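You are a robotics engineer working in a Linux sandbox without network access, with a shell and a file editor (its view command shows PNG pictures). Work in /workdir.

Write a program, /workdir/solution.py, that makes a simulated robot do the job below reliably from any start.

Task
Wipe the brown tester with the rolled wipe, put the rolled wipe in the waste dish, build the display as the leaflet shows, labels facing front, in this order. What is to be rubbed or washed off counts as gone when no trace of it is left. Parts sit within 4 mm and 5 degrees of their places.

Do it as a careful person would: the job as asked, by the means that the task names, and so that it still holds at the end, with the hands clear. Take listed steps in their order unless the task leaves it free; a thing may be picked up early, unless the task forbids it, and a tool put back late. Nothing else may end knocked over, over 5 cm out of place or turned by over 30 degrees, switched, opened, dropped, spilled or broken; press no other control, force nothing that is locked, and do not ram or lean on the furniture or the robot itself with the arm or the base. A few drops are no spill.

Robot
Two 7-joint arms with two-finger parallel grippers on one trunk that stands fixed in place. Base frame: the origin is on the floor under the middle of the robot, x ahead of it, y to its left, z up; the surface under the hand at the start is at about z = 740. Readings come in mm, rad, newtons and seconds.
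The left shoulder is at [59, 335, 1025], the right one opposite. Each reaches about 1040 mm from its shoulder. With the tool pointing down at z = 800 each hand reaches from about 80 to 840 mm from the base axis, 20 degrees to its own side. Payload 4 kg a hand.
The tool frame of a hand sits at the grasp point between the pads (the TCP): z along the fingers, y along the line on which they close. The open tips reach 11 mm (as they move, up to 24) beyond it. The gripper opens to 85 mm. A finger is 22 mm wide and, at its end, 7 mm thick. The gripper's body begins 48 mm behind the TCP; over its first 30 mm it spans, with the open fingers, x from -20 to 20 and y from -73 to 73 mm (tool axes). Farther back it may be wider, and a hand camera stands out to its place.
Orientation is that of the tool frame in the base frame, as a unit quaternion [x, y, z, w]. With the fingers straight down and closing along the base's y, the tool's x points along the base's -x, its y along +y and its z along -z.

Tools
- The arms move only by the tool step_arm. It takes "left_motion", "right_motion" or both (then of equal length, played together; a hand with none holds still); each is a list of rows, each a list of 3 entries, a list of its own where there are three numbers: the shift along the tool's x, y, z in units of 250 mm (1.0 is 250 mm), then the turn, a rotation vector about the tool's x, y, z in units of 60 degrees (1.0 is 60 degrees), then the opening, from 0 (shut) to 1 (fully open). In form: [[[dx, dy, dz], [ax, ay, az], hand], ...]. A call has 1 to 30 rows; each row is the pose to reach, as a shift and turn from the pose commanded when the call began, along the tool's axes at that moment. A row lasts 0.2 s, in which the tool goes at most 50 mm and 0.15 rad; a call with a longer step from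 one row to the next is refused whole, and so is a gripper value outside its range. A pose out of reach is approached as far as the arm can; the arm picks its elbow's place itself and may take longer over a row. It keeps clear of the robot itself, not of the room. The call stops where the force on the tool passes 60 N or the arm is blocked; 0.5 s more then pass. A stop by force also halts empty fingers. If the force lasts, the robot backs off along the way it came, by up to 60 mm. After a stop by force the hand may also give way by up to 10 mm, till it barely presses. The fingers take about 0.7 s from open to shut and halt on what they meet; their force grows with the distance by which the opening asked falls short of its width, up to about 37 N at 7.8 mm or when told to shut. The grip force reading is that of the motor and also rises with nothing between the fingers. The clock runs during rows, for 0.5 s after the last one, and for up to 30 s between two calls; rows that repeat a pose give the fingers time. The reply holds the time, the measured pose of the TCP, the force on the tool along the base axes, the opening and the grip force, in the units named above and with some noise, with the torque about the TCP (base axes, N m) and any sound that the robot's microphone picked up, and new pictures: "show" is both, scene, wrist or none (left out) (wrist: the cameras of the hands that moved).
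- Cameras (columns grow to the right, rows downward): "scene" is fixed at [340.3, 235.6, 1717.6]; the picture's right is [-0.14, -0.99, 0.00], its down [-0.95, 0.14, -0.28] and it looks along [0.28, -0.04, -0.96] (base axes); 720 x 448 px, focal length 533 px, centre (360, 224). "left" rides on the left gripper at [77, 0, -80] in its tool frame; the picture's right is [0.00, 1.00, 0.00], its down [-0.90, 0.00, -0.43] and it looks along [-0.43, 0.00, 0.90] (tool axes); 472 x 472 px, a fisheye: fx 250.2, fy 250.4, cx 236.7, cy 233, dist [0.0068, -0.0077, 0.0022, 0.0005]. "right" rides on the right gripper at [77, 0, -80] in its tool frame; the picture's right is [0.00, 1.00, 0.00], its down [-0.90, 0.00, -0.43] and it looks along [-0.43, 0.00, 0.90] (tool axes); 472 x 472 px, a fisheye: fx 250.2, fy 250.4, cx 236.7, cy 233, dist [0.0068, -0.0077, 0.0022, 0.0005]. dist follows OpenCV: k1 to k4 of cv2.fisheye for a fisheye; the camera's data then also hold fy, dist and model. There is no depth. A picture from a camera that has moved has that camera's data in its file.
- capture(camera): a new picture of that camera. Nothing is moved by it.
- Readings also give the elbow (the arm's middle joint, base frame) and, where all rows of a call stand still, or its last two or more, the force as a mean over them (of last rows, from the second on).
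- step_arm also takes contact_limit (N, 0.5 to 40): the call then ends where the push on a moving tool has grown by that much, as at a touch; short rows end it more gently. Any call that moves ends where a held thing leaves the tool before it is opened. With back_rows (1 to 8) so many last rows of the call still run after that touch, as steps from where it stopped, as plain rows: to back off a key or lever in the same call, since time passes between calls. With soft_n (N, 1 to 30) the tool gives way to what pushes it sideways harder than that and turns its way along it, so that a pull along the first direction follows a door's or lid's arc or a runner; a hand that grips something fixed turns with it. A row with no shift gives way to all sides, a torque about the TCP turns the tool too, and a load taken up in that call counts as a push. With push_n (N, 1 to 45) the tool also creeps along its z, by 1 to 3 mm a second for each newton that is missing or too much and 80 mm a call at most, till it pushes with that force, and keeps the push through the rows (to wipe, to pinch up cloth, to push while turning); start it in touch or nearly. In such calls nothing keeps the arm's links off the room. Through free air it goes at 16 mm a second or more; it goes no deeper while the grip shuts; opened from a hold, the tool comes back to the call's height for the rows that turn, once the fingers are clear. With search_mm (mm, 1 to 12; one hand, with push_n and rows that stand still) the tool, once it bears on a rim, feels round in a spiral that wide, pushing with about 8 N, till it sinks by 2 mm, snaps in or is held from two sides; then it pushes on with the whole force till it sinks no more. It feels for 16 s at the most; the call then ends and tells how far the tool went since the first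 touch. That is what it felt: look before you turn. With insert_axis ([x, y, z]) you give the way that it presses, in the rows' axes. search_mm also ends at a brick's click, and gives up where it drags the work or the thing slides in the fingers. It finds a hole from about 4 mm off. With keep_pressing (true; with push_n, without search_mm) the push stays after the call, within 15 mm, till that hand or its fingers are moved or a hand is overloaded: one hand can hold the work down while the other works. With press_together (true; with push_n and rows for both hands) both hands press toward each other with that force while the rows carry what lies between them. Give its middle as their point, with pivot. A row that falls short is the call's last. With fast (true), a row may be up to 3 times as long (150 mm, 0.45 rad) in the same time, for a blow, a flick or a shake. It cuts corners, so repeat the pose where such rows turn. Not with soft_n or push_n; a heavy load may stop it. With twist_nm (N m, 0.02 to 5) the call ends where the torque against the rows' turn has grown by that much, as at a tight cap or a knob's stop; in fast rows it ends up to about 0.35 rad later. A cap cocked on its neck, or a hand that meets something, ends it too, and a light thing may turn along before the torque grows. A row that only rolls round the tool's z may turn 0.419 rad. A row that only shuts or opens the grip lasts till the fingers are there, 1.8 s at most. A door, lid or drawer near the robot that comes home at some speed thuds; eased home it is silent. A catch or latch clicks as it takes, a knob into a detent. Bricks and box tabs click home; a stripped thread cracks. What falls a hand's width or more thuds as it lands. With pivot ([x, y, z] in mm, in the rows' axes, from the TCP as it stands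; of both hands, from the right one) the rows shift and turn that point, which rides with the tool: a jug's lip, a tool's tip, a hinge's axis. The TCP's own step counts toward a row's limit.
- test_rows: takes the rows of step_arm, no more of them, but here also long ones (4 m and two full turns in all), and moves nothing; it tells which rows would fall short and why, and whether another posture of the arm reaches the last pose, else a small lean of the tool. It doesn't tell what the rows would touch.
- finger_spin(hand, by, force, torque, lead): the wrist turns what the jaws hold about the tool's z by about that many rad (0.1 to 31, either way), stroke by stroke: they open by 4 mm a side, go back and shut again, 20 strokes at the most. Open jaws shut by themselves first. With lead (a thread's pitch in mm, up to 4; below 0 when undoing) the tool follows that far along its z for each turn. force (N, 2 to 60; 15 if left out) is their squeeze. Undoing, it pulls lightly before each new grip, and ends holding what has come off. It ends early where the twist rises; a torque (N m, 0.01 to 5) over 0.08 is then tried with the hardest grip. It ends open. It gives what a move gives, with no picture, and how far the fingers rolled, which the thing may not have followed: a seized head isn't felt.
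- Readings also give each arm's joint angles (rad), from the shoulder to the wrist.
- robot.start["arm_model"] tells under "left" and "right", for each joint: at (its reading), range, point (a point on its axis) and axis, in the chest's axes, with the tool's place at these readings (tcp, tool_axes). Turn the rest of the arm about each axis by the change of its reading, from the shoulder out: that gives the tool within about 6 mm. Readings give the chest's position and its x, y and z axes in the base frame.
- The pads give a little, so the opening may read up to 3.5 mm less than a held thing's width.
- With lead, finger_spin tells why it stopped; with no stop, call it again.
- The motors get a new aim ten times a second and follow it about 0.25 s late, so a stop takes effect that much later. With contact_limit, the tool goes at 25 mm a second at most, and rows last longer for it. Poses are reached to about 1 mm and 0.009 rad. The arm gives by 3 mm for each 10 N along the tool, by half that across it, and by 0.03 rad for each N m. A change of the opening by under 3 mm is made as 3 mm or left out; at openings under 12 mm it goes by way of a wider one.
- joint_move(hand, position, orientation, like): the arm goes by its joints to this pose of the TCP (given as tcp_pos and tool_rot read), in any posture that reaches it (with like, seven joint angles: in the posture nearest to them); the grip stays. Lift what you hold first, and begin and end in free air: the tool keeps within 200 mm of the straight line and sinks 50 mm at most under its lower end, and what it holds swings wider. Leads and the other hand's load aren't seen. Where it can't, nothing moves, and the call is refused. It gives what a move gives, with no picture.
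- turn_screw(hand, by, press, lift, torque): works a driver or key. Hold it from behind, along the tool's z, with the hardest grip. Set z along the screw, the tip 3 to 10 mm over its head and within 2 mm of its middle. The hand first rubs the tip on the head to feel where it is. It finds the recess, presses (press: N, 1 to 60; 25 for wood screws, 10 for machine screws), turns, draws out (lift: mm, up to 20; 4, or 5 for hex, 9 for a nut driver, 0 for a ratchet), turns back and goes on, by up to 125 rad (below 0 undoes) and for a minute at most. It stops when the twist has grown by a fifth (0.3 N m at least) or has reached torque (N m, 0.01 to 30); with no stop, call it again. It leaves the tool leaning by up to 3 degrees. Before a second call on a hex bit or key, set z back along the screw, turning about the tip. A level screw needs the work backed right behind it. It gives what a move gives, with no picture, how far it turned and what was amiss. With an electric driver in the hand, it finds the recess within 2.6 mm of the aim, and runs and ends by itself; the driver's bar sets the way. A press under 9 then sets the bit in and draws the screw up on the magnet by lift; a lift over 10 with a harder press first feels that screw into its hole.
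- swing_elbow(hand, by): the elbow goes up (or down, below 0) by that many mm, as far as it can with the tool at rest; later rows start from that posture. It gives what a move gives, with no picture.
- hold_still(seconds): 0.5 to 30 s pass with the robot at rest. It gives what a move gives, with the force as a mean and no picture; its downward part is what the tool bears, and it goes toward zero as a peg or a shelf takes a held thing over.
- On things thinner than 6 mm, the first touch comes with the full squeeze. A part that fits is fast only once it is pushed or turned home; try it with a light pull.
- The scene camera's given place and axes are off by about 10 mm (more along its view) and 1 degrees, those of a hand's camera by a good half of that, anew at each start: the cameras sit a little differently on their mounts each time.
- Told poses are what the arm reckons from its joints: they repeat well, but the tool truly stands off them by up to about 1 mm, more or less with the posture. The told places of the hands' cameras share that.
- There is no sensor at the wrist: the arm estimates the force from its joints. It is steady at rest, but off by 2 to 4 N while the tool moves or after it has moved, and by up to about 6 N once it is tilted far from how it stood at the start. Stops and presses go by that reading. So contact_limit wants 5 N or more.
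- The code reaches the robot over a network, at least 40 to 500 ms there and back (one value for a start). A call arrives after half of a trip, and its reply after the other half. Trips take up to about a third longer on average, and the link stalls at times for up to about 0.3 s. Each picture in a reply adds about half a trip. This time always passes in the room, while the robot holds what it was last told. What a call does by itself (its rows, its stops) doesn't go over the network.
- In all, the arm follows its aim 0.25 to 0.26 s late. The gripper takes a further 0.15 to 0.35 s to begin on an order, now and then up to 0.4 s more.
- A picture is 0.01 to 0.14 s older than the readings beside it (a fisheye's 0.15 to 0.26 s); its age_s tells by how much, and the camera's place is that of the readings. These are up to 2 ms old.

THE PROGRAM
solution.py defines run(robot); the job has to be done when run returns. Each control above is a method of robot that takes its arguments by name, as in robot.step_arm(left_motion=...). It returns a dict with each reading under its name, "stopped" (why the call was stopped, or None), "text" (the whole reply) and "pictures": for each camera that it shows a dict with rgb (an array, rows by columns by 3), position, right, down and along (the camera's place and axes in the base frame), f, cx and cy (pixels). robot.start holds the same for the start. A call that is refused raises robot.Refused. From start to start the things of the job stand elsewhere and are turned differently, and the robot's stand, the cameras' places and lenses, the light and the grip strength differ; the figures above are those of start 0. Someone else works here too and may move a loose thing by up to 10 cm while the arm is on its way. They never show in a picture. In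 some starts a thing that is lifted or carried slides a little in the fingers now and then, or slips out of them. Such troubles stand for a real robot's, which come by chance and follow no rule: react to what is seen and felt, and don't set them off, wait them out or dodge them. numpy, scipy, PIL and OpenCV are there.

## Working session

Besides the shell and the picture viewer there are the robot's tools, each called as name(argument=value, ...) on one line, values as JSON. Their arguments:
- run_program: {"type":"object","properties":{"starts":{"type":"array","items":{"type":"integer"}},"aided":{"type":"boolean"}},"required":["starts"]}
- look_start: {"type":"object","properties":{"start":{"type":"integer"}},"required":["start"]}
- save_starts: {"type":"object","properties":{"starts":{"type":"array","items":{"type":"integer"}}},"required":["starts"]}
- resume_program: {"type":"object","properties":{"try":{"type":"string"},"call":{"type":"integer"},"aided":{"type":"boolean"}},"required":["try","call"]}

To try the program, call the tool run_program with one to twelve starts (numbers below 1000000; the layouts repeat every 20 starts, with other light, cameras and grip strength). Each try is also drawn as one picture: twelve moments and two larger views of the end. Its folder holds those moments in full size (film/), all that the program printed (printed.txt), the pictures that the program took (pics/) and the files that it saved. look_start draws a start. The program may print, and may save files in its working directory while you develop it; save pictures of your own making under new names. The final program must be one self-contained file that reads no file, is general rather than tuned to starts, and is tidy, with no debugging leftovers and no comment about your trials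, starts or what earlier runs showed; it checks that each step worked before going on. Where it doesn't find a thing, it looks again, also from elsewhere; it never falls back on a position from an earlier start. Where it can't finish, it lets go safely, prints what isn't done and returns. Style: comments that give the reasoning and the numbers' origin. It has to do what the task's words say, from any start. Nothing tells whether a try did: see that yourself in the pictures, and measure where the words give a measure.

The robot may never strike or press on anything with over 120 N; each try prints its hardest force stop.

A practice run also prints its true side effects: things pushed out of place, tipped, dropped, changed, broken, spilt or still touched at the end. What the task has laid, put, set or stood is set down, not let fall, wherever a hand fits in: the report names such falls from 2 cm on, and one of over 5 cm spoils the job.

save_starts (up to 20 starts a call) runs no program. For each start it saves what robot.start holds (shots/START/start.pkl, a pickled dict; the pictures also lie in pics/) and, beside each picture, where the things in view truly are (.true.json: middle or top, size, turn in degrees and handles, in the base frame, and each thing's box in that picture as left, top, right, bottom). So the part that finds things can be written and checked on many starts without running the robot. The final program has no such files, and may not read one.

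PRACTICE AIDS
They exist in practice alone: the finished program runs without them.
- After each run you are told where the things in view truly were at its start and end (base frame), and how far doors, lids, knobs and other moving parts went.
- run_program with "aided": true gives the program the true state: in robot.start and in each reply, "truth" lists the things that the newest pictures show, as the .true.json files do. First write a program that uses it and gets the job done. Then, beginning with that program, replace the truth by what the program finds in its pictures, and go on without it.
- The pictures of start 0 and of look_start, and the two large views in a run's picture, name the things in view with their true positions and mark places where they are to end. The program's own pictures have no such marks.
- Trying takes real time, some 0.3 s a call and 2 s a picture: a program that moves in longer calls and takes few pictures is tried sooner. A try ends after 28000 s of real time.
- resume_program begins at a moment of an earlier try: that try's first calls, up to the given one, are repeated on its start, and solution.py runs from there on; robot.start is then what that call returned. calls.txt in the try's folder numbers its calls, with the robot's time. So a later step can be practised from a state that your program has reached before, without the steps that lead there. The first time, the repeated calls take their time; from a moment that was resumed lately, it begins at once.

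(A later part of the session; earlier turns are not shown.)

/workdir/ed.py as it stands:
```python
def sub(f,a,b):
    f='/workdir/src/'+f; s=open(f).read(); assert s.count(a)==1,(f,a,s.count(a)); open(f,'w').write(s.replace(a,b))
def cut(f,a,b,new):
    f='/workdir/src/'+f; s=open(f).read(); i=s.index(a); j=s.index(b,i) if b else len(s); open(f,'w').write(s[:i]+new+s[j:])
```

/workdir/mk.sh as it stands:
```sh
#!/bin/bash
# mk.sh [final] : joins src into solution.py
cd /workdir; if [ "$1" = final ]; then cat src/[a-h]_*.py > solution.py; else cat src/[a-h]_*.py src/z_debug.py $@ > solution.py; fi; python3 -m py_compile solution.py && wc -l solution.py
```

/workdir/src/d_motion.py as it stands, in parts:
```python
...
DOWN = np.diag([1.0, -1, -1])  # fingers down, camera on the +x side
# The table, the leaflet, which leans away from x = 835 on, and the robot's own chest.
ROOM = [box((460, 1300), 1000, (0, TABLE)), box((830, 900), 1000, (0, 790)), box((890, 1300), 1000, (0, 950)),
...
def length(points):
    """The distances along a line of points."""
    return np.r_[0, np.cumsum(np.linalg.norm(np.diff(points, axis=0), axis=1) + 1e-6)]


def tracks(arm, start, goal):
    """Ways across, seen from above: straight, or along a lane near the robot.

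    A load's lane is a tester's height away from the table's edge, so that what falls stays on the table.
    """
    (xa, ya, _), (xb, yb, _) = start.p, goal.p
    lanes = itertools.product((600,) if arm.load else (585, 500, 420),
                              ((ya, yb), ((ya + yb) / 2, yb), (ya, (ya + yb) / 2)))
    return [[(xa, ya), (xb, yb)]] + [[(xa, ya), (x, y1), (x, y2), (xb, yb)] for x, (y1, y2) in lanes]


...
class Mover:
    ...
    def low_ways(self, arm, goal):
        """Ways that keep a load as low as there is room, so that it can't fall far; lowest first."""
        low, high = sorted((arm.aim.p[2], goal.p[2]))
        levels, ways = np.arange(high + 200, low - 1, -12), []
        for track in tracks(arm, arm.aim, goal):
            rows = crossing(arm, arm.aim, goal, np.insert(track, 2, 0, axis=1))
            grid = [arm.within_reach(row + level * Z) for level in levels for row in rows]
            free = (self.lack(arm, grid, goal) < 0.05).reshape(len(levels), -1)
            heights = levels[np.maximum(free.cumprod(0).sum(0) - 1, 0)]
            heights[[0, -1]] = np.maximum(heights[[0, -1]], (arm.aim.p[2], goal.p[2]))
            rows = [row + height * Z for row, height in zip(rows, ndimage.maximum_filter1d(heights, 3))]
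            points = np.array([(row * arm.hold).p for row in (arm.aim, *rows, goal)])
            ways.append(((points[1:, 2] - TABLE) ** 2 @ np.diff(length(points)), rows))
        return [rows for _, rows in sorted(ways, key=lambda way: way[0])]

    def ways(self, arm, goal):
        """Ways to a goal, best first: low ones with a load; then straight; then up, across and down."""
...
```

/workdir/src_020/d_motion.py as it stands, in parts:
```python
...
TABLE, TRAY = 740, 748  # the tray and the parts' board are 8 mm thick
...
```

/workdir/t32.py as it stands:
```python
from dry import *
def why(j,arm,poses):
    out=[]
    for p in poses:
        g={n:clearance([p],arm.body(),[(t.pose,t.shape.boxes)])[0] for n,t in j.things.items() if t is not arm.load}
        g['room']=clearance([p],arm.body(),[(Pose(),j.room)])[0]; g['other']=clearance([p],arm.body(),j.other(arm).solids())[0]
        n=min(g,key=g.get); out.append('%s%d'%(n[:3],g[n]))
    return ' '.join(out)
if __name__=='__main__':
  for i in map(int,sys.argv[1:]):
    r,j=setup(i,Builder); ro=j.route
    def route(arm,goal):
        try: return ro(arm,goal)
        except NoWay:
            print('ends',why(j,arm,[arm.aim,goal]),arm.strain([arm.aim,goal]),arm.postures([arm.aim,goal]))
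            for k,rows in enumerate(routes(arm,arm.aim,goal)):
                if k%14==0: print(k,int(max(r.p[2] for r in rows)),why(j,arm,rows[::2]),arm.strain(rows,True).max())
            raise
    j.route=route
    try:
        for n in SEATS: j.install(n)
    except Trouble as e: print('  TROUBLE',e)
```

```bash
cd /workdir; cat dry.py; cat dryw.py; cat src/y_fake.txt; cat src/b_shapes.py
```

```text
# dry run of the planning on true layouts: no pictures, ideal arms
import sys
from dev import *
BYS={0:170,1:170,2:20,3:20,4:20,5:220,6:20,7:20,8:20,9:120,10:120,11:70,12:70,13:170,14:20,15:170,16:120,17:20,18:20,19:20}
class Fake:
    class Refused(Exception): pass
    def __init__(s,i):
        s.start=pickle.load(open(f'shots/{i}/start.pkl','rb')); s.st=dict(s.start); s.st['text']=''; s.width={'left':0,'right':0}; s.calls=0; s.caps=0; s.high=0; s.back=0; s.cloth=0; s.touch=None; s.floor=0; s.hs=[]
    def put(s,h,p):
        s.st[h+'_tcp_pos']=p.p; s.st[h+'_tool_rot']=Rotation.from_matrix(p.R).as_quat()
        a=getattr(s.job,h); q=a.postures([p])[0]
        if abs(q[4])>2 and q[5]<1.6 and h=='right' and s.job.__class__.__mro__[1].__name__=='Wiper': q[4:]=wrap(q[4]+np.pi,2*np.pi),-q[5],wrap(q[6]+np.pi,2*np.pi); s.jump=True
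        if s.st[h+'_joint angles'][5]<.4: s.jump=True
        if abs(q[6]-s.st[h+'_joint angles'][6])>2.5 and s.st['time']>12 and not s.jump: print('  !! q7 wrap',h,p.p)
        if (np.abs(q)>JOINT_LIMITS).any() and not s.jump and s.st['time']>12: print('  !! limit',h,p.p,q)
        if a.stretch(p)>FULL_STRETCH+4: print('  !! reach',h,p.p,a.stretch(p))
        s.st[h+'_joint angles']=q; s.st[h+'_elbow']=a.shoulder+UPPER_ARM*a.links([p])[0][0][:,2]
        if a.load and isinstance(a.load.shape,Oval): f=(p*a.hold).p; s.high=max(s.high,f[2]-TABLE); s.hs.append(f[2]-TABLE); s.back=max(s.back,560-f[0])
    def step_arm(s,**k):
        s.calls+=1; s.caps+='show' in k; s.st['stopped']=None; s.jump=False
        for h in('left','right'):
            m=k.get(h+'_motion')
            if not m: continue
            assert len(m)<=30
            p0=Pose(s.st[h+'_tcp_pos'],Rotation.from_quat(s.st[h+'_tool_rot']).as_matrix()); pp=p0
            for r in m:
                p=p0.nudged(np.r_[np.array(r[0])*250,np.array(r[1])*np.pi/3]); d=pp.offset(p); roll=np.abs(d[:5]).max()<1e-4
                if np.linalg.norm(d[:3])>50 or np.linalg.norm(d[3:])>(.419 if roll else .15): print('  !! ROW too long',h,d)
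                pp=p; s.put(h,p)
            a=getattr(s.job,h)
            if k.get('contact_limit',0)==7: s.put(h,pp+8*unit(p0.p-pp.p)); s.st['stopped']='as was asked'
            if k.get('contact_limit',0)==8 and (pp*a.hold).p[2]<s.floor: s.put(h,pp+(s.floor-(pp*a.hold).p[2])*Z); s.st['stopped']='as was asked'
            s.st[h+'_opening']=max(m[-1][2]*85,s.width[h]); n=len(m)
        dt=n*.2+.7+2*('contact_limit' in k); s.st['time']+=dt; s.cloth+=dt*(getattr(s.job.left.load,'name','')=='wipe')
        return dict(s.st)
    def joint_move(s,hand,position,orientation,like):
        s.jump=True; s.st['stopped']=None
        s.put(hand,Pose(position,Rotation.from_quat(orientation).as_matrix())); s.st['time']+=5; return dict(s.st)
    def swing_elbow(s,hand,by): s.st["stopped"]=None; return dict(s.st)
    def hold_still(s,seconds): s.st['time']+=seconds; s.st['stopped']=None; return dict(s.st)
def setup(i,cls,verbose=True):
    class Dry(cls):
        def refit(s,thing,views,spread=None): return True
        def anchored(s,v): return v
        def read_label(s,thing,views): thing.facing+=1
        def grasp(s,arm,thing,grip):
            s.robot.width[arm.name]=grip.width-.5; super().grasp(arm,thing,grip)
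        def release(s,arm,*a): s.robot.width[arm.name]=0; super().release(arm,*a)
        def watch(s,spin): return np.ones((100,21,3))
        def gauge(s,arm,views): return arm.load.pose
        def lid_is_clean(s): super().lid_is_clean.__func__; s.hover(CAP_GRIPS); return True
        def side_is_clean(s,*a): return True
        def dish_is_filled(s,b): s.look(s.left,s.things["dish"],s.things["dish"].pose.at(DISH.edges[0]),b,70,230); return True
        def recover(s,t): print('  RECOVER',t); super().recover(t)
        def side_view(s,a,t):
            try: return super().side_view(a,t)
            except NoWay: s.log.append('(noview)'); raise
        def plan(s,thing,seats):
            a,g,d=super().plan(thing,seats); t=np.degrees(np.arccos(-g.pose.R[2,2]))
            if d is None: s.log.append('%s:%s loose'%(thing.name[:3],a.name[0].upper())); return a,g,d
            s.log.append('%s:%s%d%s%s'%(thing.name[:3],a.name[0].upper(),round(t),'' if d in seats else '>stop','/%.1f'%(s.grip_costs(a,thing,Seat(thing.pose),[g])+s.grip_costs(a,thing,d,[g]))[0])); return a,g,d
        def hand_over(s,g,seats):
            super().hand_over(g,seats); s.log.append('HO>'+s.other(g).name[0].upper())
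        def place(s,a,seat):
            s.robot.floor=seat.pose.p[2]; super().place(a,seat)
            if s.robot.high: s.log[-1]+='h%d/%d'%(s.robot.high,(np.array(s.robot.hs)>60).sum()); s.robot.high=0; s.robot.hs=[]
    r=Fake(i); j=Dry(r); r.job=j; j.log=[]; T=things(i)
    H=T['header']; H=standing(*H.p,H.yaw)
    j.things['base']=Thing('base',BASE,standing(625,BYS[i],740,-90),STANDING)
    j.things['header']=Thing('header',HEADER,H*Pose((0,4.2,0),turn(X,3.4)),SLOTTED)
    for n,(sh,x,y) in BOARD.items(): j.things[n]=Thing(n,sh,H*Pose((x,y+3.5,0),turn(Z,CHEEK_YAW if sh is CHEEK else 0)),SLOTTED)
    for n in POCKETS: j.things[n]=Thing(n,SHAPES(n),T[n],STANDING)
    j.things['wipe']=Thing('wipe',WIPE,T['wipe'],STANDING); j.homes=[T[n].p for n in POCKETS]
    j.room=[*ROOM, box((460, 900), 1000, (0, 900))]
    for a in j.arms:
        try: j.park(a)
        except NoWay as e: print('  start',e)
    j.sweep(j.right); j.sweep(j.left); j.room=ROOM
    return r,j
CHEEK_YAW=0
if __name__=='__main__':
  for i in map(int,sys.argv[1:]):
    t=time.time(); r,j=setup(i,Builder)
    try:
        for n in SEATS: j.install(n)
    except Trouble as e: print('  TROUBLE',e)
    print(i,' '.join(j.log),'| t %d calls %d pics %d cpu %d'%(r.st['time'],r.calls,r.caps,time.time()-t),j.doubts or '')
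from dry import *
from t32 import why
for i in map(int,sys.argv[1:]):
    t=time.time(); r,j=setup(i,Wiper); ro=j.route
    def route(arm,goal):
        try: return ro(arm,goal)
        except NoWay:
            print('  noway',arm.name,[f.name for f in __import__('traceback').extract_stack()[-5:-1]],why(j,arm,[arm.aim,goal]),arm.strain([arm.aim,goal])); raise
    j.route=route; pk=j.pick
    def pick(arm,thing,g,*a):
        if thing.name=='wipe': j.log.append('%s%d/%.1f'%(thing.name[:2],180.5-g.pose.tilt,j.grip_costs(arm,thing,Seat(thing.pose),[g])[0]))
        pk(arm,thing,g,*a)
    j.pick=pick; pl=j.play; worst={}
    def play(paths,**k):
        st=[f.name for f in __import__('traceback').extract_stack()[-4:-1]]
        for arm,rows in paths.items():
            g=clearance(rows,[(Pose(),hand_boxes(arm.gap if arm.load else arm.opening)+WRIST_BOXES)],[(Pose(),ROOM)]+j.solids(skip=[j.things['brown'],j.things['wipe'],j.things['dish']])).min()
            if g<8: worst[arm.name[0]+':'+st[1]]=int(g)
        return pl(paths,**k)
    j.play=play
    try:
        j.wipe_lid(); j.log.append('[y%d b%d c%.1f]'%(j.station.upright.p[1],j.station.upright.yaw+90.5,j.station_cost(j.station))); j.wipe_sides(); j.discard_wipe(); j.put_aside(); b=j.things['brown'].pose; j.log.append('z%d y%d'%(b.p[2],b.yaw))
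    except Trouble as e: print('  TROUBLE',e)
    print(i,' '.join(j.log),'| t %d cloth %d cpu %d'%(r.st['time'],r.cloth,time.time()-t),worst)
def _fake_take(self):
    a = self.left
    if not a.load:
        wipe, grips = self.things["wipe"], grips_for(WIPE); g = grips[self.grip_costs(a, wipe, Seat(wipe.pose), grips).argmin()]
        self.park(self.right); a.opening = g.opening; self.travel(a, a.within_reach(wipe.pose * g.pose + 60 * Z)); self.refit(wipe, [self.snap(a)])
        self.move(a, wipe.pose * g.pose, 20); self.refit(wipe, [self.snap(a)]); self.lift(a, 60); self.set_opening(a, 0)
        a.load, a.grip, a.hold = wipe, g, grips[0].pose.inverse(); g.width = -9
Wiper.take_wipe = _fake_take
def _true(f): return lambda *a: f(*a) or True
for _n in ("lid_is_clean", "side_is_clean", "dish_is_filled"): setattr(Wiper, _n, _true(getattr(Wiper, _n)))


# ---------------------------------------------------------------------------
# The shapes of the things, measured in calibrated pictures. Each has its
# origin under its middle, z up, its width along x and its front toward -y.
# ---------------------------------------------------------------------------

def along_loop(corners, spacing):
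    """Points, tangents and outward normals along an anticlockwise polygon."""
    parts = []
    for a, b in zip(corners, np.roll(corners, -1, 0)):
        count = int(np.linalg.norm(b - a) / spacing + 0.4)
        tangent = unit(b - a)
        parts += [(a + (b - a) * (k + 0.5) / count, tangent, tangent[::-1] * (1, -1)) for k in range(count)]
    return np.array(parts).transpose(1, 0, 2)


def rim(x, y, z, width, depth, corner=0, hole=False, spacing=5):
    """The straight sides of a level rectangle, less its rounded corners."""
    half = np.array([width, depth]) / 2
    points, tangents, outward = along_loop(half * [(-1, -1), (1, -1), (1, 1), (-1, 1)], spacing)
    straight = np.abs(points * tangents).sum(1) < np.abs(tangents) @ half - corner
    flat = np.stack([points + (x, y), tangents, -outward if hole else outward])[:, straight]
    edges = np.pad(flat, ((0, 0), (0, 0), (0, 1)))
    edges[0, :, 2] = z
    return edges


class Rims:
    """A thing that is known by the rims of its level faces."""

    def __init__(self, rims, boxes, shade, hiders=()):
        self.edges, self.boxes, self.shade, self.hiders = np.concatenate(rims, 1), boxes, shade, hiders

    def outline(self, eye):
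        return self.edges

    def level_edges(self):
        return self.edges[0, ::2], self.edges[2, ::2]


class Plate:
    """A flat part, from its outline (x, z) and its thickness.

    A dark part (one with a `shade`) shows best by its silhouette. Bare wood has the
    colour of what lies behind it, and shows by the creases between its faces too.
    """

    def __init__(self, corners, thickness, boxes, shade):
        self.thickness, self.boxes, self.shade, self.hiders = thickness, boxes, shade, ()
        self.edges = np.insert(along_loop(np.array(corners, float), 4), 1, 0, axis=2)
        # Points all over its face, at least 7 mm from the edge.
        grid = np.mgrid[-120:121:12, :1, 8:125:8].reshape(3, -1).T.astype(float)
        self.face = grid[[cv2.pointPolygonTest(np.float32(corners), (x, z), True) > 7 for x, _, z in grid]]

    def outline(self, eye):
        points, tangents, outward = self.edges
        parts = []
        for face in (Y, -Y):
            edge = points + face * self.thickness / 2
            wide, narrow = (eye - edge) @ face > 0, ((eye - edge) * outward).sum(1) > 0
            shows = wide | narrow if self.shade is None else wide != narrow
            parts.append(np.stack([edge, tangents, outward + face])[:, shows])
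        return np.concatenate(parts, 1)

    def level_edges(self):
        top = self.edges[0, self.edges[2, :, 2] > 0.99]
        top = top[(top[:, 2, None] == top[:, 2]).sum(1) > 2][::2]  # not the floors of notches
        sides = np.repeat([Y, -Y], len(top), 0)
        return np.tile(top, (2, 1)) + sides * self.thickness / 2, sides


class Oval:
    """A bottle: rows of height, half width and half depth of its oval sections."""

    def __init__(self, rows, squareness, boxes, shade=None):
        self.rows, self.power, self.boxes, self.shade, self.hiders = np.array(rows, float), squareness, boxes, shade, ()
        self.height = self.rows[-1, 0]
        levels = np.unique(np.r_[self.rows[:, 0], np.arange(2, self.height, 3)])
        self.skin = self.surface(levels[:, None], np.arange(0, 360, 7.5))
        around = np.roll(self.skin, -1, 1) - np.roll(self.skin, 1, 1)
        self.normals = unit(np.cross(around, np.gradient(self.skin, axis=0)))
        self.normals[0], self.normals[-1] = -Z, Z

    def halves(self, z):
        return [np.interp(z, self.rows[:, 0], self.rows[:, k]) for k in (1, 2)]

    def width(self, z, yaw):
        """At height z, between two fingers that close along y turned by yaw."""
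        return 2 * (self.surface(z, np.arange(0, 360, 5)) @ turn(Z, yaw)[:, 1]).max()

    def surface(self, z, degrees):
        (a, b), c, s = self.halves(z), np.cos(np.radians(degrees)), np.sin(np.radians(degrees))
        radius = (np.abs(c) ** self.power + np.abs(s) ** self.power) ** (-1 / self.power)
        return np.stack(np.broadcast_arrays(a * radius * c, b * radius * s, z), -1)

    def outline(self, eye):
        """The outline runs where the skin turns away from the eye."""
        facing = (unit(eye - self.skin) * self.normals).sum(-1)
        grid = np.concatenate([self.skin, self.normals, facing[..., None]], -1)
        pairs = np.concatenate([np.stack([grid, np.roll(grid, 1, 1)]).reshape(2, -1, 7),
                                np.stack([grid[:-1], grid[1:]]).reshape(2, -1, 7)], 1)
        a, b = pairs[:, pairs[0, :, 6] * pairs[1, :, 6] < 0]
        crossing = a + (b - a) * (a[:, 6] / (a[:, 6] - b[:, 6]))[:, None]
        points, normals = crossing[:, :3], crossing[:, 3:6]
        ahead = points[:, None] + unit(eye - points)[:, None] * np.arange(4, 130, 5)[:, None]
        width, depth = self.halves(ahead[..., 2])
        inside = np.abs(ahead[..., 0] / width) ** self.power + np.abs(ahead[..., 1] / depth) ** self.power < 0.9
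        clear = ~(inside & (ahead[..., 2] > 0) & (ahead[..., 2] < self.height)).any(1)
        return np.stack([points, unit(np.cross(normals, eye - points)), normals])[:, clear]

    def level_edges(self):
        ring = self.surface(self.height - 4, np.arange(0, 360, 10))
        return ring, np.cross(np.roll(ring, -1, 0) - np.roll(ring, 1, 0), Z)


def finger_length(opening):
    """How far the tips reach beyond the TCP; the fingers swing forward as they shut."""
    return 24 - 13 * (opening / 85) ** 2.5


def hand_boxes(opening):
    """The hand's bulk in tool axes."""
    g, tip = opening / 2, finger_length(opening)
    finger = [((g, g + 9), 11, (tip - 12, tip)), ((g, g + 15), 11, (tip - 38, tip - 12)),
              ((g, g + 18), 14, (tip - 45, tip - 33)), ((min(g, 8 + g / 2), g + 32), 20, (-48, tip - 42))]
    return ([box(x, sorted((s * y[0], s * y[1])), z) for y, x, z in finger for s in (1, -1)]
            + [box(20, 64 + g / 4, (-100, -48)), box(40, 42, (-150, -98))])


# Behind the palm: the wrist, the hand camera, the plug opposite to it, and the arm's own camera.
WRIST_BOXES = [box(46, 46, (-350, -150)), box((40, 101), 20, (-130, -79)), box((-58, -28), 20, (-123, -83)),
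               box((40, 86), 45, (-182, -132))]

TABLE, TRAY = 740, 748  # the tray and the parts' board are 8 mm thick
DECK, STEP = 21, 46  # heights of the base's deck and of its back row's step
SLOT_X = 108
POCKETS = {"pink": (-64, 24), "teal": (0, 24), "orange": (64, 24), "brown": (-45, -24), "grey": (45, -24)}
RED, GREEN, BLUE = np.eye(3)

# The base's lit wood is redder than the table and than its own shaded hollows.
BASE = Rims([rim(0, 0, DECK, 248, 144, 5), rim(0, 24, STEP, 196.2, 46, 5)]
            + [rim(s * SLOT_X, 0, DECK, 7.1, 126, 1, True, 4) for s in (1, -1)]
            + [rim(x, y, *((STEP, 55.6, 38.5) if y > 0 else (DECK, 64.2, 40.3)), 6, True)
               for x, y in POCKETS.values()],
            [box(124, 72, (0, DECK)), box(98, (1, 47), (0, STEP))], RED,
            hiders=[box(97.5, (1.5, 46.5), (0, STEP - 0.5))])

TALL = Oval([(0, 22, 14.2), (4, 24.1, 15.8), (20, 24.9, 16.3), (75, 25, 16), (88, 23.5, 15.8), (100, 20.3, 13.6),
             (110, 16.9, 11.7), (118, 15.4, 9.8), (134, 14.4, 9.6), (141, 14.1, 9.8), (144, 12.5, 8.5)], 2.75,
            [box(25, 16.5, (0, 100)), box(20, 13.5, (100, 116)), box(15, 11, (116, 144))])
SHORT = Oval([(0, 26.6, 15.6), (4, 28.5, 16.6), (20, 28.8, 16.9), (35, 27.7, 16.4), (50, 26.4, 15.3), (63, 25, 15.1),
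              (75, 26.2, 15.5), (85, 27, 16.3), (100, 27.4, 15.4), (108, 25.9, 15.1), (113, 21.4, 13),
              (116, 11.6, 6.7)], 2.65, [box(29, 17, (0, 116))])
CHEEK = Plate([(-62, 0), (62, 0), (62, 125), (54.5, 125), (54.5, 99), (49.5, 99), (49.5, 125), (35, 125),
               (-30, 45), (-49.5, 45), (-49.5, 25), (-54.5, 25), (-54.5, 45), (-62, 45)], 6,
              [box((-62, -30), 3, (0, 45)), box((-30, 2), 3, (0, 85)), box((2, 62), 3, (0, 125))], None)
HEADER = Plate([(-122, 0), (122, 0), (122, 115), (-122, 115)], 4, [box(122, 2, (0, 115))], -RED)
RAIL = Plate([(-122, 0), (122, 0), (122, 32), (-122, 32)], 4, [box(122, 2, (0, 32))], -RED)
DISH = Rims([rim(0, 0, 26.5, 159, 68.5, 12)], [box(80, 35, (0, 28))], None)
WIPE = Rims([rim(0, 0, 10, 105, 25, 0, spacing=3)], [box(53, 14, (-35, 20))], BLUE)  # lifted, its ends hang down


class Seat:
    """Where a thing is to stand.

    `rims` are the heights over that place at which it can catch on the way in,
    and `hover` is where it is held while its place in the fingers is measured.
    """

    def __init__(self, pose, rims=(0,), hover=(0, 0, 30)):
        self.pose, self.rims, self.hover = pose, rims, np.array(hover)

    def on(self, frame):
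        return Seat(frame * self.pose, self.rims, frame.R @ self.hover)


# The leaflet's steps, in the base's axes. Header and rail first enter the cheeks' notches, and then
# their own notches take the cheeks. Parts hover clear of what is built before them: the cheeks over
# the step, the back row before its neighbours, the front row over the rail.
SEATS = {"first cheek": Seat(standing(SLOT_X, 0, 9.3, 90), (12,), (0, 0, 40)),
         "second cheek": Seat(standing(-SLOT_X, 0, 9.3, 90), (12,), (0, 0, 40)),
         "header": Seat(standing(0, 52, 98.5, 0), (27, 10), (0, 0, 46)),
         "rail": Seat(standing(0, -52, 26, 0), (21, 8), (0, 0, 40)),
         **{name: Seat(standing(x, y, STEP - 7, 0), (7,), (0, -45, 24)) for name, (x, y) in POCKETS.items() if y > 0},
         **{name: Seat(standing(x, y, DECK - 7, 0), (7,), (0, 0, 48)) for name, (x, y) in POCKETS.items() if y < 0}}
```

```bash
cd /workdir; cat > e.py <<'EOF'
from ed import *
sub('d_motion.py','''    """Ways across, seen from above: straight, or along a lane near the robot.

    A load's lane is a tester's height away from the table's edge, so that what falls stays on the table.
    """''','''    """Ways across, seen from above: straight, or along a lane near the robot. A load stays well over the table."""''')
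sub('d_motion.py','(600,) if arm.load else','(INNER_X, 578) if arm.load else')
sub('d_motion.py','''        """Ways that keep a load as low as there is room, so that it can't fall far; lowest first."""''','''        """Ways that keep a load as low as there is room and away from the table's edge; safest first."""''')
sub('d_motion.py','''            ways.append(((points[1:, 2] - TABLE) ** 2 @ np.diff(length(points)), rows))''','''            risk = (points[1:, 2] - TABLE) ** 2 + (3 * np.maximum(INNER_X - points[1:, 0], 0)) ** 2
            ways.append((risk @ np.diff(length(points)), rows))''')
sub('d_motion.py','''# The table, the leaflet, which''','''INNER_X = 600  # a tester's height from the table's edge: what topples here stays on the table
# The table, the leaflet, which''')
EOF
python3 e.py; ./mk.sh; (timeout 550 python3 dry.py 0 2 5 9 11 > /tmp/d1.txt 2>&1 &) ; timeout 550 python3 dry.py 3 7 13 16 18; sleep 5; cat /tmp/d1.txt
```

```text
2168 solution.py
3 fir:L12/2.3 sec:L0/0.2 hea:L12/0.3 rai:L0/1.8 pin:R12/0.1h166/34 tea:R12/1.4h166/23 ora:R12/0.6h166/19 bro:R12/0.1h129/19 gre:R24/1.1h117/14 | t 596 calls 246 pics 75 cpu 5 
7 fir:L12/2.3 sec:L0/0.2 hea:L12/0.3 rai:L0/1.8 pin:R12/0.1h166/34 tea:R0/1.5h167/30 ora:R12/0.6h167/17 bro:L12/0.1h129/19 gre:R24/1.2h117/13 | t 632 calls 251 pics 75 cpu 7 
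13 fir:L0/0.8 sec:L0/0.2 hea:L0/0.0 rai:L0/1.8 pin:R0>stop/0.3h152/25 pin:L12/0.1h96/29 tea:R24/1.3h154/24 ora:R12/0.7h154/25 bro:L12/0.2h129/20 gre:R12/0.7h117/15 | t 648 calls 262 pics 81 cpu 7 
16 fir:L0/0.8 sec:L0/0.2 hea:L0/0.1 rai:L0/1.8 pin:R24/0.8h167/35 tea:R12/1.1h166/26 ora:R12/0.6h166/22 bro:L12/0.1h129/20 gre:R24/1.1h117/14 | t 600 calls 244 pics 75 cpu 7 
18 fir:L12/2.3 sec:L0/0.2 hea:L12/0.3 rai:L0/1.8 pin:R12/0.1h166/36 tea:R12/0.6h166/25 ora:R12/0.6h166/21 bro:R12/0.1h129/19 gre:R12/1.0h117/15 | t 587 calls 244 pics 75 cpu 5 
0 fir:L0/1.2 sec:L0/0.2 hea:L12/0.8 rai:L0/1.8 pin:R0>stop/0.0h152/28 pin:L12/0.1h96/29 tea:L24/1.7h154/20 ora:R12/0.7h154/19 bro:L12/0.3h207/45 gre:R12/0.7h166/20 | t 658 calls 267 pics 81 cpu 7 
2 fir:L12/2.3 sec:L0/0.2 hea:L12/0.3 rai:L0/1.8 pin:R12/0.2h166/37 tea:R12/0.6h166/22 ora:R12/0.6h166/22 bro:R12/0.1h129/19 gre:R24/1.1h117/14 | t 597 calls 247 pics 75 cpu 5 
5 fir:L0/0.8 sec:L0/0.2 hea:L0/0.0 rai:L0/1.8 pin:L36/2.3h166/36 tea:L24/0.9h154/24 ora:L36/1.5h167/27 bro:L12/0.2h129/19 gre:L24/1.1h117/14 | t 611 calls 248 pics 75 cpu 5 
9 fir:L0/0.8 sec:L0/0.2 hea:L0/0.1 rai:L0/1.8 pin:R24/0.9h178/33 tea:R12/1.1h166/26 ora:R12/0.6h166/22 bro:L12/0.2h129/20 gre:R12/0.8h117/15 | t 581 calls 240 pics 75 cpu 5 
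11 fir:L0/1.5 sec:L0/0.2 hea:L12/0.2 rai:L0/1.8 pin:R24/0.6h166/35 tea:R12/0.6h166/25 ora:R12/0.6h166/22 bro:R24/0.5h165/22 gre:R24/1.1h117/14 | t 597 calls 245 pics 75 cpu 6 
```

```bash
cd /workdir; rm -rf src_037; cp -r src src_037; ./mk.sh; awk 'length>120' src/[a-h]_*.py | wc -l; timeout 500 python3 dryw.py 8 12 14
```

```text
2168 solution.py
0
8 bro:R0/0.0h80/7 wi30/0.6 [y100 b45 c2.9]h70/8 z748 y-90 | t 410 cloth 202 cpu 2 {}
12 bro:R0/0.0h80/10 wi30/0.7 [y110 b59 c2.5]h70/7 z748 y-90 | t 409 cloth 202 cpu 2 {}
14 bro:R0/0.0h80/14 wi30/0.7 [y120 b59 c2.3]h70/8 z748 y-90 | t 409 cloth 203 cpu 2 {}
```

run_program(starts=[108,109,110,111,112,113])

```text
start 108: the program ran to its end; ended at 1633 s after 584 calls; force stops 0; side effects: display brown is still touched; picture: runs/037_start108/film.png
truly, at the start (base frame, mm): rolled wipe middle [532.0, -332.0, 757.0], its own corners [[525.0, -281.0, 764.0], [523.0, -301.0, 762.0], [538.0, -302.0, 750.0], [538.0, -277.0, 752.0]], 11% lying open; brown tester middle [559.0, -196.0, 801.0], turned -114.0 degrees; display dish top [532.0, 290.0, 752.0], turned -86.0 degrees; side cheek middle [675.0, 376.0, 810.0], turned -86.0 degrees; side cheek middle [634.0, 282.0, 810.0], turned -86.0 degrees; header card middle [725.0, 334.0, 805.0], turned -86.0 degrees; front rail middle [584.0, 324.0, 764.0], turned -86.0 degrees; pink tester middle [735.0, -344.0, 816.0], turned 18.0 degrees; teal tester middle [723.0, -172.0, 816.0], turned 46.0 degrees; orange tester middle [696.0, -260.0, 816.0], turned -78.0 degrees; grey tester middle [626.0, -349.0, 801.0], turned -73.0 degrees; grey tester's flip lid middle [626.0, -349.0, 858.0], turned to -0.0 degrees (shut 0.0, open 150.0); brown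 tester's flip lid middle [559.0, -195.0, 858.0], turned to -0.0 degrees (shut 0.0, open 150.0); orange tester's flip lid middle [696.0, -260.0, 887.0], turned to -0.0 degrees (shut 0.0, open 150.0); pink tester's flip lid middle [736.0, -345.0, 887.0], turned to -0.0 degrees (shut 0.0, open 150.0); teal tester's flip lid middle [724.0, -172.0, 887.0], turned to -0.0 degrees (shut 0.0, open 150.0)
truly, at the end (base frame, mm): rolled wipe middle [530.0, 282.0, 762.0], its own corners [[527.0, 334.0, 768.0], [524.0, 314.0, 766.0], [517.0, 310.0, 755.0], [546.0, 335.0, 755.0]], 12% lying open; brown tester middle [39.0, -203.0, 63.0], turned -136.0 degrees; display dish top [531.0, 290.0, 752.0], turned -85.0 degrees; side cheek middle [625.0, -88.0, 811.0], turned 0.0 degrees; side cheek middle [625.0, 128.0, 811.0], turned 0.0 degrees; header card middle [677.0, 20.0, 896.0], turned -90.0 degrees; front rail middle [574.0, 20.0, 782.0], turned -90.0 degrees; pink tester middle [648.0, 84.0, 847.0], turned -88.0 degrees; teal tester middle [648.0, 20.0, 847.0], turned -89.0 degrees; orange tester middle [648.0, -45.0, 847.0], turned -88.0 degrees; grey tester middle [626.0, -349.0, 801.0], turned -73.0 degrees; grey tester's flip lid middle [626.0, -349.0, 858.0], turned to -0.0 degrees (shut 0.0, open 150.0); waste dish middle [531.0, 290.0, 762.0], turned -85.0 degrees; parts board middle [619.0, 326.0, 751.0], turned -86.0 degrees; parts board middle [622.0, -269.0, 744.0], turned -83.0 degrees
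truly, parts that move: grey tester's flip lid turns from 0 (shut) to 150 (open) degrees: -0 at the start, -0 to -0 on the way, -0 at the end; brown tester's flip lid turns from 0 (shut) to 150 (open) degrees: -0 at the start, -0 to -0 on the way, -0 at the end; orange tester's flip lid turns from 0 (shut) to 150 (open) degrees: -0 at the start, -0 to -0 on the way, -0 at the end; pink tester's flip lid turns from 0 (shut) to 150 (open) degrees: -0 at the start, -0 to -0 on the way, -0 at the end; teal tester's flip lid turns from 0 (shut) to 150 (open) degrees: -0 at the start, -0 to -0 on the way, -0 at the end
Stopped: the brown can't be found. Not done: set the brown in the display; set the grey in the display; check the display.

start 109: the program ran to its end; ended at 1211 s after 510 calls; force stops 0; side effects: none; picture: runs/037_start109/film.png
truly, at the start (base frame, mm): rolled wipe middle [552.0, -206.0, 757.0], its own corners [[560.0, -154.0, 764.0], [552.0, -173.0, 762.0], [566.0, -178.0, 749.0], [573.0, -154.0, 752.0]], 11% lying open; brown tester middle [624.0, -83.0, 801.0], turned -106.0 degrees; display dish top [564.0, 443.0, 752.0], turned -111.0 degrees; side cheek middle [730.0, 459.0, 810.0], turned -111.0 degrees; side cheek middle [653.0, 392.0, 810.0], turned -111.0 degrees; header card middle [757.0, 400.0, 805.0], turned -111.0 degrees; front rail middle [625.0, 451.0, 764.0], turned -111.0 degrees; pink tester middle [736.0, -268.0, 816.0], turned -108.0 degrees; teal tester middle [763.0, -100.0, 816.0], turned -87.0 degrees; orange tester middle [730.0, -181.0, 816.0], turned -94.0 degrees; grey tester middle [638.0, -247.0, 801.0], turned -89.0 degrees; display base middle [625.0, 120.0, 763.0], turned -90.0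 degrees; waste dish middle [564.0, 443.0, 762.0], turned -111.0 degrees; brown tester's flip lid middle [624.0, -83.0, 858.0], turned to -0.0 degrees (shut 0.0, open 150.0); parts board middle [659.0, 438.0, 751.0], turned -111.0 degrees; teal tester's flip lid middle [762.0, -100.0, 887.0], turned to -0.0 degrees (shut 0.0, open 150.0)
truly, at the end (base frame, mm): rolled wipe middle [562.0, 437.0, 763.0], its own corners [[581.0, 486.0, 768.0], [571.0, 469.0, 767.0], [544.0, 467.0, 764.0], [563.0, 489.0, 752.0]], 13% lying open; brown tester middle [601.0, 166.0, 807.0], turned -91.0 degrees; display dish top [563.0, 443.0, 752.0], turned -110.0 degrees; side cheek middle [625.0, 12.0, 811.0], turned 0.0 degrees; side cheek middle [625.0, 228.0, 811.0], turned 0.0 degrees; header card middle [678.0, 120.0, 896.0], turned -90.0 degrees; front rail middle [574.0, 120.0, 782.0], turned -90.0 degrees; pink tester middle [649.0, 184.0, 847.0], turned -90.0 degrees; teal tester middle [649.0, 121.0, 847.0], turned -91.0 degrees; orange tester middle [650.0, 56.0, 847.0], turned -91.0 degrees; grey tester middle [602.0, 75.0, 807.0], turned -94.0 degrees; waste dish middle [563.0, 443.0, 762.0], turned -110.0 degrees; parts board middle [660.0, 438.0, 751.0], turned -111.0 degrees; pink tester's flip lid middle [649.0, 184.0, 918.0], turned to -0.0 degrees (shut 0.0, open 150.0); brown tester's flip lid middle [600.0, 166.0, 864.0], turned to -0.0 degrees (shut 0.0, open 150.0)
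truly, parts that move: brown tester's flip lid turns from 0 (shut) to 150 (open) degrees: -0 at the start, -0 to -0 on the way, -0 at the end; teal tester's flip lid turns from 0 (shut) to 150 (open) degrees: -0 at the start, -0 to -0 on the way, -0 at the end; grey tester's flip lid turns from 0 (shut) to 150 (open) degrees: -0 at the start, -0 to -0 on the way, -0 at the end; pink tester's flip lid turns from 0 (shut) to 150 (open) degrees: -0 at the start, -0 to -0 on the way, -0 at the end; orange tester's flip lid turns from 0 (shut) to 150 (open) degrees: -0 at the start, -0 to -0 on the way, -0 at the end
Not confirmed: dust may be left on a side of the brown tester.

start 110: the program ran to its end; ended at 789 s after 321 calls; force stops 0; side effects: none; picture: runs/037_start110/film.png
truly, at the start (base frame, mm): rolled wipe middle [521.0, -203.0, 757.0], its own corners [[526.0, -151.0, 764.0], [519.0, -170.0, 762.0], [533.0, -175.0, 749.0], [538.0, -150.0, 752.0]], 11% lying open; brown tester middle [586.0, -76.0, 801.0], turned -103.0 degrees; display dish top [568.0, 435.0, 752.0], turned -92.0 degrees; side cheek middle [720.0, 505.0, 810.0], turned -92.0 degrees; side cheek middle [669.0, 417.0, 810.0], turned -92.0 degrees; header card middle [764.0, 458.0, 805.0], turned -92.0 degrees; front rail middle [623.0, 463.0, 764.0], turned -92.0 degrees; pink tester middle [707.0, -256.0, 816.0], turned -105.0 degrees; teal tester middle [742.0, -91.0, 816.0], turned 50.0 degrees; orange tester middle [697.0, -169.0, 816.0], turned -91.0 degrees; grey tester middle [626.0, -242.0, 801.0], turned 42.0 degrees; brown tester's flip lid middle [586.0, -76.0, 858.0], turned to -0.0 degrees (shut 0.0, open 150.0); grey tester's flip lid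 middle [627.0, -242.0, 858.0], turned to -0.0 degrees (shut 0.0, open 150.0); orange tester's flip lid middle [696.0, -169.0, 887.0], turned to -0.0 degrees (shut 0.0, open 150.0); pink tester's flip lid middle [707.0, -256.0, 887.0], turned to -0.0 degrees (shut 0.0, open 150.0); teal tester's flip lid middle [742.0, -91.0, 887.0], turned to -0.0 degrees (shut 0.0, open 150.0)
truly, at the end (base frame, mm): rolled wipe middle [564.0, 432.0, 762.0], its own corners [[564.0, 485.0, 768.0], [561.0, 464.0, 767.0], [539.0, 461.0, 761.0], [568.0, 474.0, 752.0]], 13% lying open; brown tester middle [586.0, -76.0, 801.0], turned -89.0 degrees; display dish top [566.0, 434.0, 752.0], turned -91.0 degrees; side cheek middle [625.0, 12.0, 812.0], turned 0.0 degrees; side cheek middle [624.0, 229.0, 812.0], turned 0.0 degrees; header card middle [769.0, 459.0, 805.0], turned -91.0 degrees; front rail middle [620.0, 463.0, 764.0], turned -91.0 degrees; pink tester middle [707.0, -256.0, 816.0], turned -105.0 degrees; teal tester middle [742.0, -91.0, 816.0], turned 50.0 degrees; orange tester middle [697.0, -169.0, 816.0], turned -91.0 degrees; grey tester middle [626.0, -242.0, 801.0], turned 42.0 degrees; waste dish middle [566.0, 434.0, 762.0], turned -91.0 degrees; parts board middle [656.0, 462.0, 751.0], turned -91.0 degrees; grey tester's flip lid middle [627.0, -242.0, 858.0], turned to -0.0 degrees (shut 0.0, open 150.0); pink tester's flip lid middle [707.0, -256.0, 887.0], turned to -0.0 degrees (shut 0.0, open 150.0); orange tester's flip lid middle [696.0, -169.0, 887.0], turned to -0.0 degrees (shut 0.0, open 150.0)
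truly, parts that move: brown tester's flip lid turns from 0 (shut) to 150 (open) degrees: -0 at the start, -0 to -0 on the way, -0 at the end; grey tester's flip lid turns from 0 (shut) to 150 (open) degrees: -0 at the start, -0 to -0 on the way, -0 at the end; orange tester's flip lid turns from 0 (shut) to 150 (open) degrees: -0 at the start, -0 to -0 on the way, -0 at the end; pink tester's flip lid turns from 0 (shut) to 150 (open) degrees: -0 at the start, -0 to -0 on the way, -0 at the end; teal tester's flip lid turns from 0 (shut) to 150 (open) degrees: -0 at the start, -0 to -0 on the way, -0 at the end
Stopped: the header can't be gripped. Not done: set the header in the display; set the rail in the display; set the pink in the display; set the teal in the display; set the orange in the display; set the brown in the display; set the grey in the display; check the display.

start 111: the program ran to its end; ended at 1189 s after 434 calls; force stops 0; side effects: none; picture: runs/037_start111/film.png
truly, at the start (base frame, mm): rolled wipe middle [568.0, -284.0, 757.0], its own corners [[564.0, -232.0, 764.0], [561.0, -252.0, 762.0], [575.0, -254.0, 749.0], [576.0, -229.0, 752.0]], 11% lying open; brown tester middle [600.0, -155.0, 801.0], turned -61.0 degrees; display dish top [564.0, 372.0, 752.0], turned -88.0 degrees; side cheek middle [711.0, 451.0, 810.0], turned -88.0 degrees; side cheek middle [666.0, 359.0, 810.0], turned -88.0 degrees; header card middle [758.0, 407.0, 805.0], turned -88.0 degrees; front rail middle [617.0, 403.0, 764.0], turned -88.0 degrees; pink tester middle [760.0, -306.0, 816.0], turned -96.0 degrees; teal tester middle [751.0, -136.0, 816.0], turned -75.0 degrees; orange tester middle [736.0, -222.0, 816.0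], turned -82.0 degrees; grey tester middle [660.0, -306.0, 801.0], turned -77.0 degrees; display base middle [625.0, 70.0, 763.0], turned -90.0 degrees; brown tester's flip lid middle [600.0, -155.0, 858.0], turned to -0.0 degrees (shut 0.0, open 150.0); grey tester's flip lid middle [660.0, -306.0, 858.0], turned to -0.0 degrees (shut 0.0, open 150.0); orange tester's flip lid middle [735.0, -222.0, 887.0], turned to -0.0 degrees (shut 0.0, open 150.0); waste dish middle [564.0, 372.0, 762.0], turned -88.0 degrees
truly, at the end (base frame, mm): rolled wipe middle [560.0, 364.0, 763.0], its own corners [[559.0, 417.0, 769.0], [557.0, 397.0, 768.0], [542.0, 389.0, 761.0], [549.0, 412.0, 752.0]], 13% lying open; brown tester middle [601.0, 115.0, 807.0], turned -90.0 degrees; display dish top [562.0, 371.0, 752.0], turned -88.0 degrees; side cheek middle [626.0, -38.0, 811.0], turned 0.0 degrees; side cheek middle [625.0, 178.0, 811.0], turned 0.0 degrees; header card middle [678.0, 70.0, 896.0], turned -90.0 degrees; front rail middle [573.0, 70.0, 782.0], turned -90.0 degrees; pink tester middle [649.0, 135.0, 847.0], turned -90.0 degrees; teal tester middle [649.0, 70.0, 847.0], turned -90.0 degrees; orange tester middle [648.0, 7.0, 847.0], turned -90.0 degrees; grey tester middle [602.0, 26.0, 807.0], turned -89.0 degrees; waste dish middle [562.0, 371.0, 762.0], turned -88.0 degrees; parts board middle [653.0, 404.0, 751.0], turned -88.0 degrees; pink tester's flip lid middle [648.0, 135.0, 918.0], turned to -0.0 degrees (shut 0.0, open 150.0); parts board middle [661.0, -226.0, 744.0], turned -87.0 degrees
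truly, parts that move: brown tester's flip lid turns from 0 (shut) to 150 (open) degrees: -0 at the start, -0 to 0.1 on the way, -0 at the end; grey tester's flip lid turns from 0 (shut) to 150 (open) degrees: -0 at the start, -0 to -0 on the way, -0 at the end; orange tester's flip lid turns from 0 (shut) to 150 (open) degrees: -0 at the start, -0 to -0 on the way, -0 at the end; pink tester's flip lid turns from 0 (shut) to 150 (open) degrees: -0 at the start, -0 to -0 on the way, -0 at the end; teal tester's flip lid turns from 0 (shut) to 150 (open) degrees: -0 at the start, -0 to -0 on the way, -0 at the end

start 112: the program ran to its end; ended at 1165 s after 474 calls; force stops 0; side effects: none; picture: runs/037_start112/film.png
truly, at the start (base frame, mm): rolled wipe middle [568.0, -304.0, 757.0], its own corners [[558.0, -253.0, 764.0], [557.0, -273.0, 762.0], [572.0, -273.0, 749.0], [570.0, -248.0, 752.0]], 11% lying open; brown tester middle [594.0, -164.0, 801.0], turned -86.0 degrees; display dish top [552.0, 330.0, 752.0], turned -84.0 degrees; side cheek middle [692.0, 421.0, 810.0], turned -84.0 degrees; side cheek middle [654.0, 326.0, 810.0], turned -84.0 degrees; header card middle [743.0, 381.0, 805.0], turned -84.0 degrees; front rail middle [602.0, 366.0, 764.0], turned -84.0 degrees; pink tester middle [750.0, -325.0, 816.0], turned 151.0 degrees; teal tester middle [731.0, -133.0, 816.0], turned -67.0 degrees; orange tester middle [727.0, -220.0, 816.0], turned -74.0 degrees; grey tester middle [663.0, -314.0, 801.0], turned -69.0 degrees; brown tester's flip lid middle [594.0, -164.0, 858.0], turned to -0.0 degrees (shut 0.0, open 150.0); grey tester's flip lid middle [663.0, -314.0, 858.0], turned to -0.0 degrees (shut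 0.0, open 150.0); orange tester's flip lid middle [726.0, -221.0, 887.0], turned to -0.0 degrees (shut 0.0, open 150.0); teal tester's flip lid middle [730.0, -133.0, 887.0], turned to -0.0 degrees (shut 0.0, open 150.0); pink tester's flip lid middle [750.0, -324.0, 887.0], turned to -0.0 degrees (shut 0.0, open 150.0)
truly, at the end (base frame, mm): rolled wipe middle [549.0, 322.0, 763.0], its own corners [[545.0, 374.0, 769.0], [545.0, 354.0, 767.0], [522.0, 347.0, 759.0], [533.0, 371.0, 753.0]], 13% lying open; brown tester middle [602.0, 117.0, 807.0], turned -89.0 degrees; display dish top [548.0, 329.0, 752.0], turned -83.0 degrees; side cheek middle [625.0, -38.0, 811.0], turned 0.0 degrees; side cheek middle [626.0, 178.0, 811.0], turned 0.0 degrees; header card middle [677.0, 70.0, 896.0], turned -90.0 degrees; front rail middle [574.0, 69.0, 782.0], turned -90.0 degrees; pink tester middle [648.0, 134.0, 847.0], turned -90.0 degrees; teal tester middle [648.0, 70.0, 847.0], turned -90.0 degrees; orange tester middle [647.0, 7.0, 847.0], turned -89.0 degrees; grey tester middle [600.0, 26.0, 807.0], turned -90.0 degrees; waste dish middle [548.0, 329.0, 762.0], turned -83.0 degrees; parts board middle [635.0, 370.0, 751.0], turned -84.0 degrees; parts board middle [653.0, -234.0, 744.0], turned -79.0 degrees; pink tester's flip lid middle [647.0, 134.0, 918.0], turned to -0.0 degrees (shut 0.0, open 150.0)
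truly, parts that move: brown tester's flip lid turns from 0 (shut) to 150 (open) degrees: -0 at the start, -0 to -0 on the way, -0 at the end; grey tester's flip lid turns from 0 (shut) to 150 (open) degrees: -0 at the start, -0 to -0 on the way, -0 at the end; orange tester's flip lid turns from 0 (shut) to 150 (open) degrees: -0 at the start, -0 to -0 on the way, -0 at the end; teal tester's flip lid turns from 0 (shut) to 150 (open) degrees: -0 at the start, -0 to -0 on the way, -0 at the end; pink tester's flip lid turns from 0 (shut) to 150 (open) degrees: -0 at the start, -0 to -0 on the way, -0 at the end

start 113: the program ran to its end; ended at 1152 s after 482 calls; force stops 0; side effects: none; picture: runs/037_start113/film.png
truly, at the start (base frame, mm): rolled wipe middle [548.0, -161.0, 757.0], its own corners [[553.0, -109.0, 764.0], [547.0, -129.0, 762.0], [560.0, -133.0, 749.0], [566.0, -109.0, 752.0]], 11% lying open; brown tester middle [615.0, -36.0, 801.0], turned -104.0 degrees; display dish top [539.0, 488.0, 752.0], turned -95.0 degrees; side cheek middle [694.0, 549.0, 810.0], turned -95.0 degrees; side cheek middle [638.0, 464.0, 810.0], turned -95.0 degrees; header card middle [736.0, 500.0, 805.0], turned -95.0 degrees; front rail middle [596.0, 513.0, 764.0], turned -95.0 degrees; pink tester middle [721.0, -203.0, 816.0], turned 172.0 degrees; teal tester middle [755.0, -49.0, 816.0], turned -85.0 degrees; orange tester middle [724.0, -130.0, 816.0], turned -92.0 degrees; grey tester middle [651.0, -186.0, 801.0], turned -162.0 degrees; display base middle [625.0, 170.0, 763.0], turned -90.0 degrees; brown tester's flip lid middle [615.0, -36.0, 858.0], turned to -0.0 degrees (shut 0.0, open 150.0); waste dish middle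 [539.0, 488.0, 762.0], turned -95.0 degrees; parts board middle [631.0, 510.0, 751.0], turned -95.0 degrees; teal tester's flip lid middle [754.0, -49.0, 887.0], turned to -0.0 degrees (shut 0.0, open 150.0)
truly, at the end (base frame, mm): rolled wipe middle [541.0, 486.0, 762.0], its own corners [[546.0, 540.0, 764.0], [544.0, 520.0, 762.0], [521.0, 509.0, 762.0], [539.0, 535.0, 752.0]], 16% lying open; brown tester middle [599.0, 216.0, 807.0], turned -91.0 degrees; display dish top [540.0, 488.0, 752.0], turned -95.0 degrees; side cheek middle [624.0, 62.0, 811.0], turned 0.0 degrees; side cheek middle [625.0, 278.0, 811.0], turned 0.0 degrees; header card middle [677.0, 170.0, 896.0], turned -90.0 degrees; front rail middle [573.0, 170.0, 782.0], turned -90.0 degrees; pink tester middle [648.0, 234.0, 847.0], turned -90.0 degrees; teal tester middle [650.0, 171.0, 847.0], turned -89.0 degrees; orange tester middle [649.0, 105.0, 847.0], turned -89.0 degrees; grey tester middle [601.0, 124.0, 807.0], turned -91.0 degrees; waste dish middle [540.0, 488.0, 762.0], turned -95.0 degrees; parts board middle [630.0, 509.0, 751.0], turned -95.0 degrees; pink tester's flip lid middle [648.0, 234.0, 918.0], turned to -0.0 degrees (shut 0.0, open 150.0); brown tester's flip lid middle [599.0, 216.0, 864.0], turned to -0.0 degrees (shut 0.0, open 150.0); teal tester's flip lid middle [649.0, 171.0, 918.0], turned to -0.0 degrees (shut 0.0, open 150.0)
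truly, parts that move: brown tester's flip lid turns from 0 (shut) to 150 (open) degrees: -0 at the start, -0 to 0.1 on the way, -0 at the end; teal tester's flip lid turns from 0 (shut) to 150 (open) degrees: -0 at the start, -0 to -0 on the way, -0 at the end; grey tester's flip lid turns from 0 (shut) to 150 (open) degrees: -0 at the start, -0 to -0 on the way, -0 at the end; pink tester's flip lid turns from 0 (shut) to 150 (open) degrees: -0 at the start, -0 to -0 on the way, -0 at the end; orange tester's flip lid turns from 0 (shut) to 150 (open) degrees: -0 at the start, -0 to -0 on the way, -0 at the end
```

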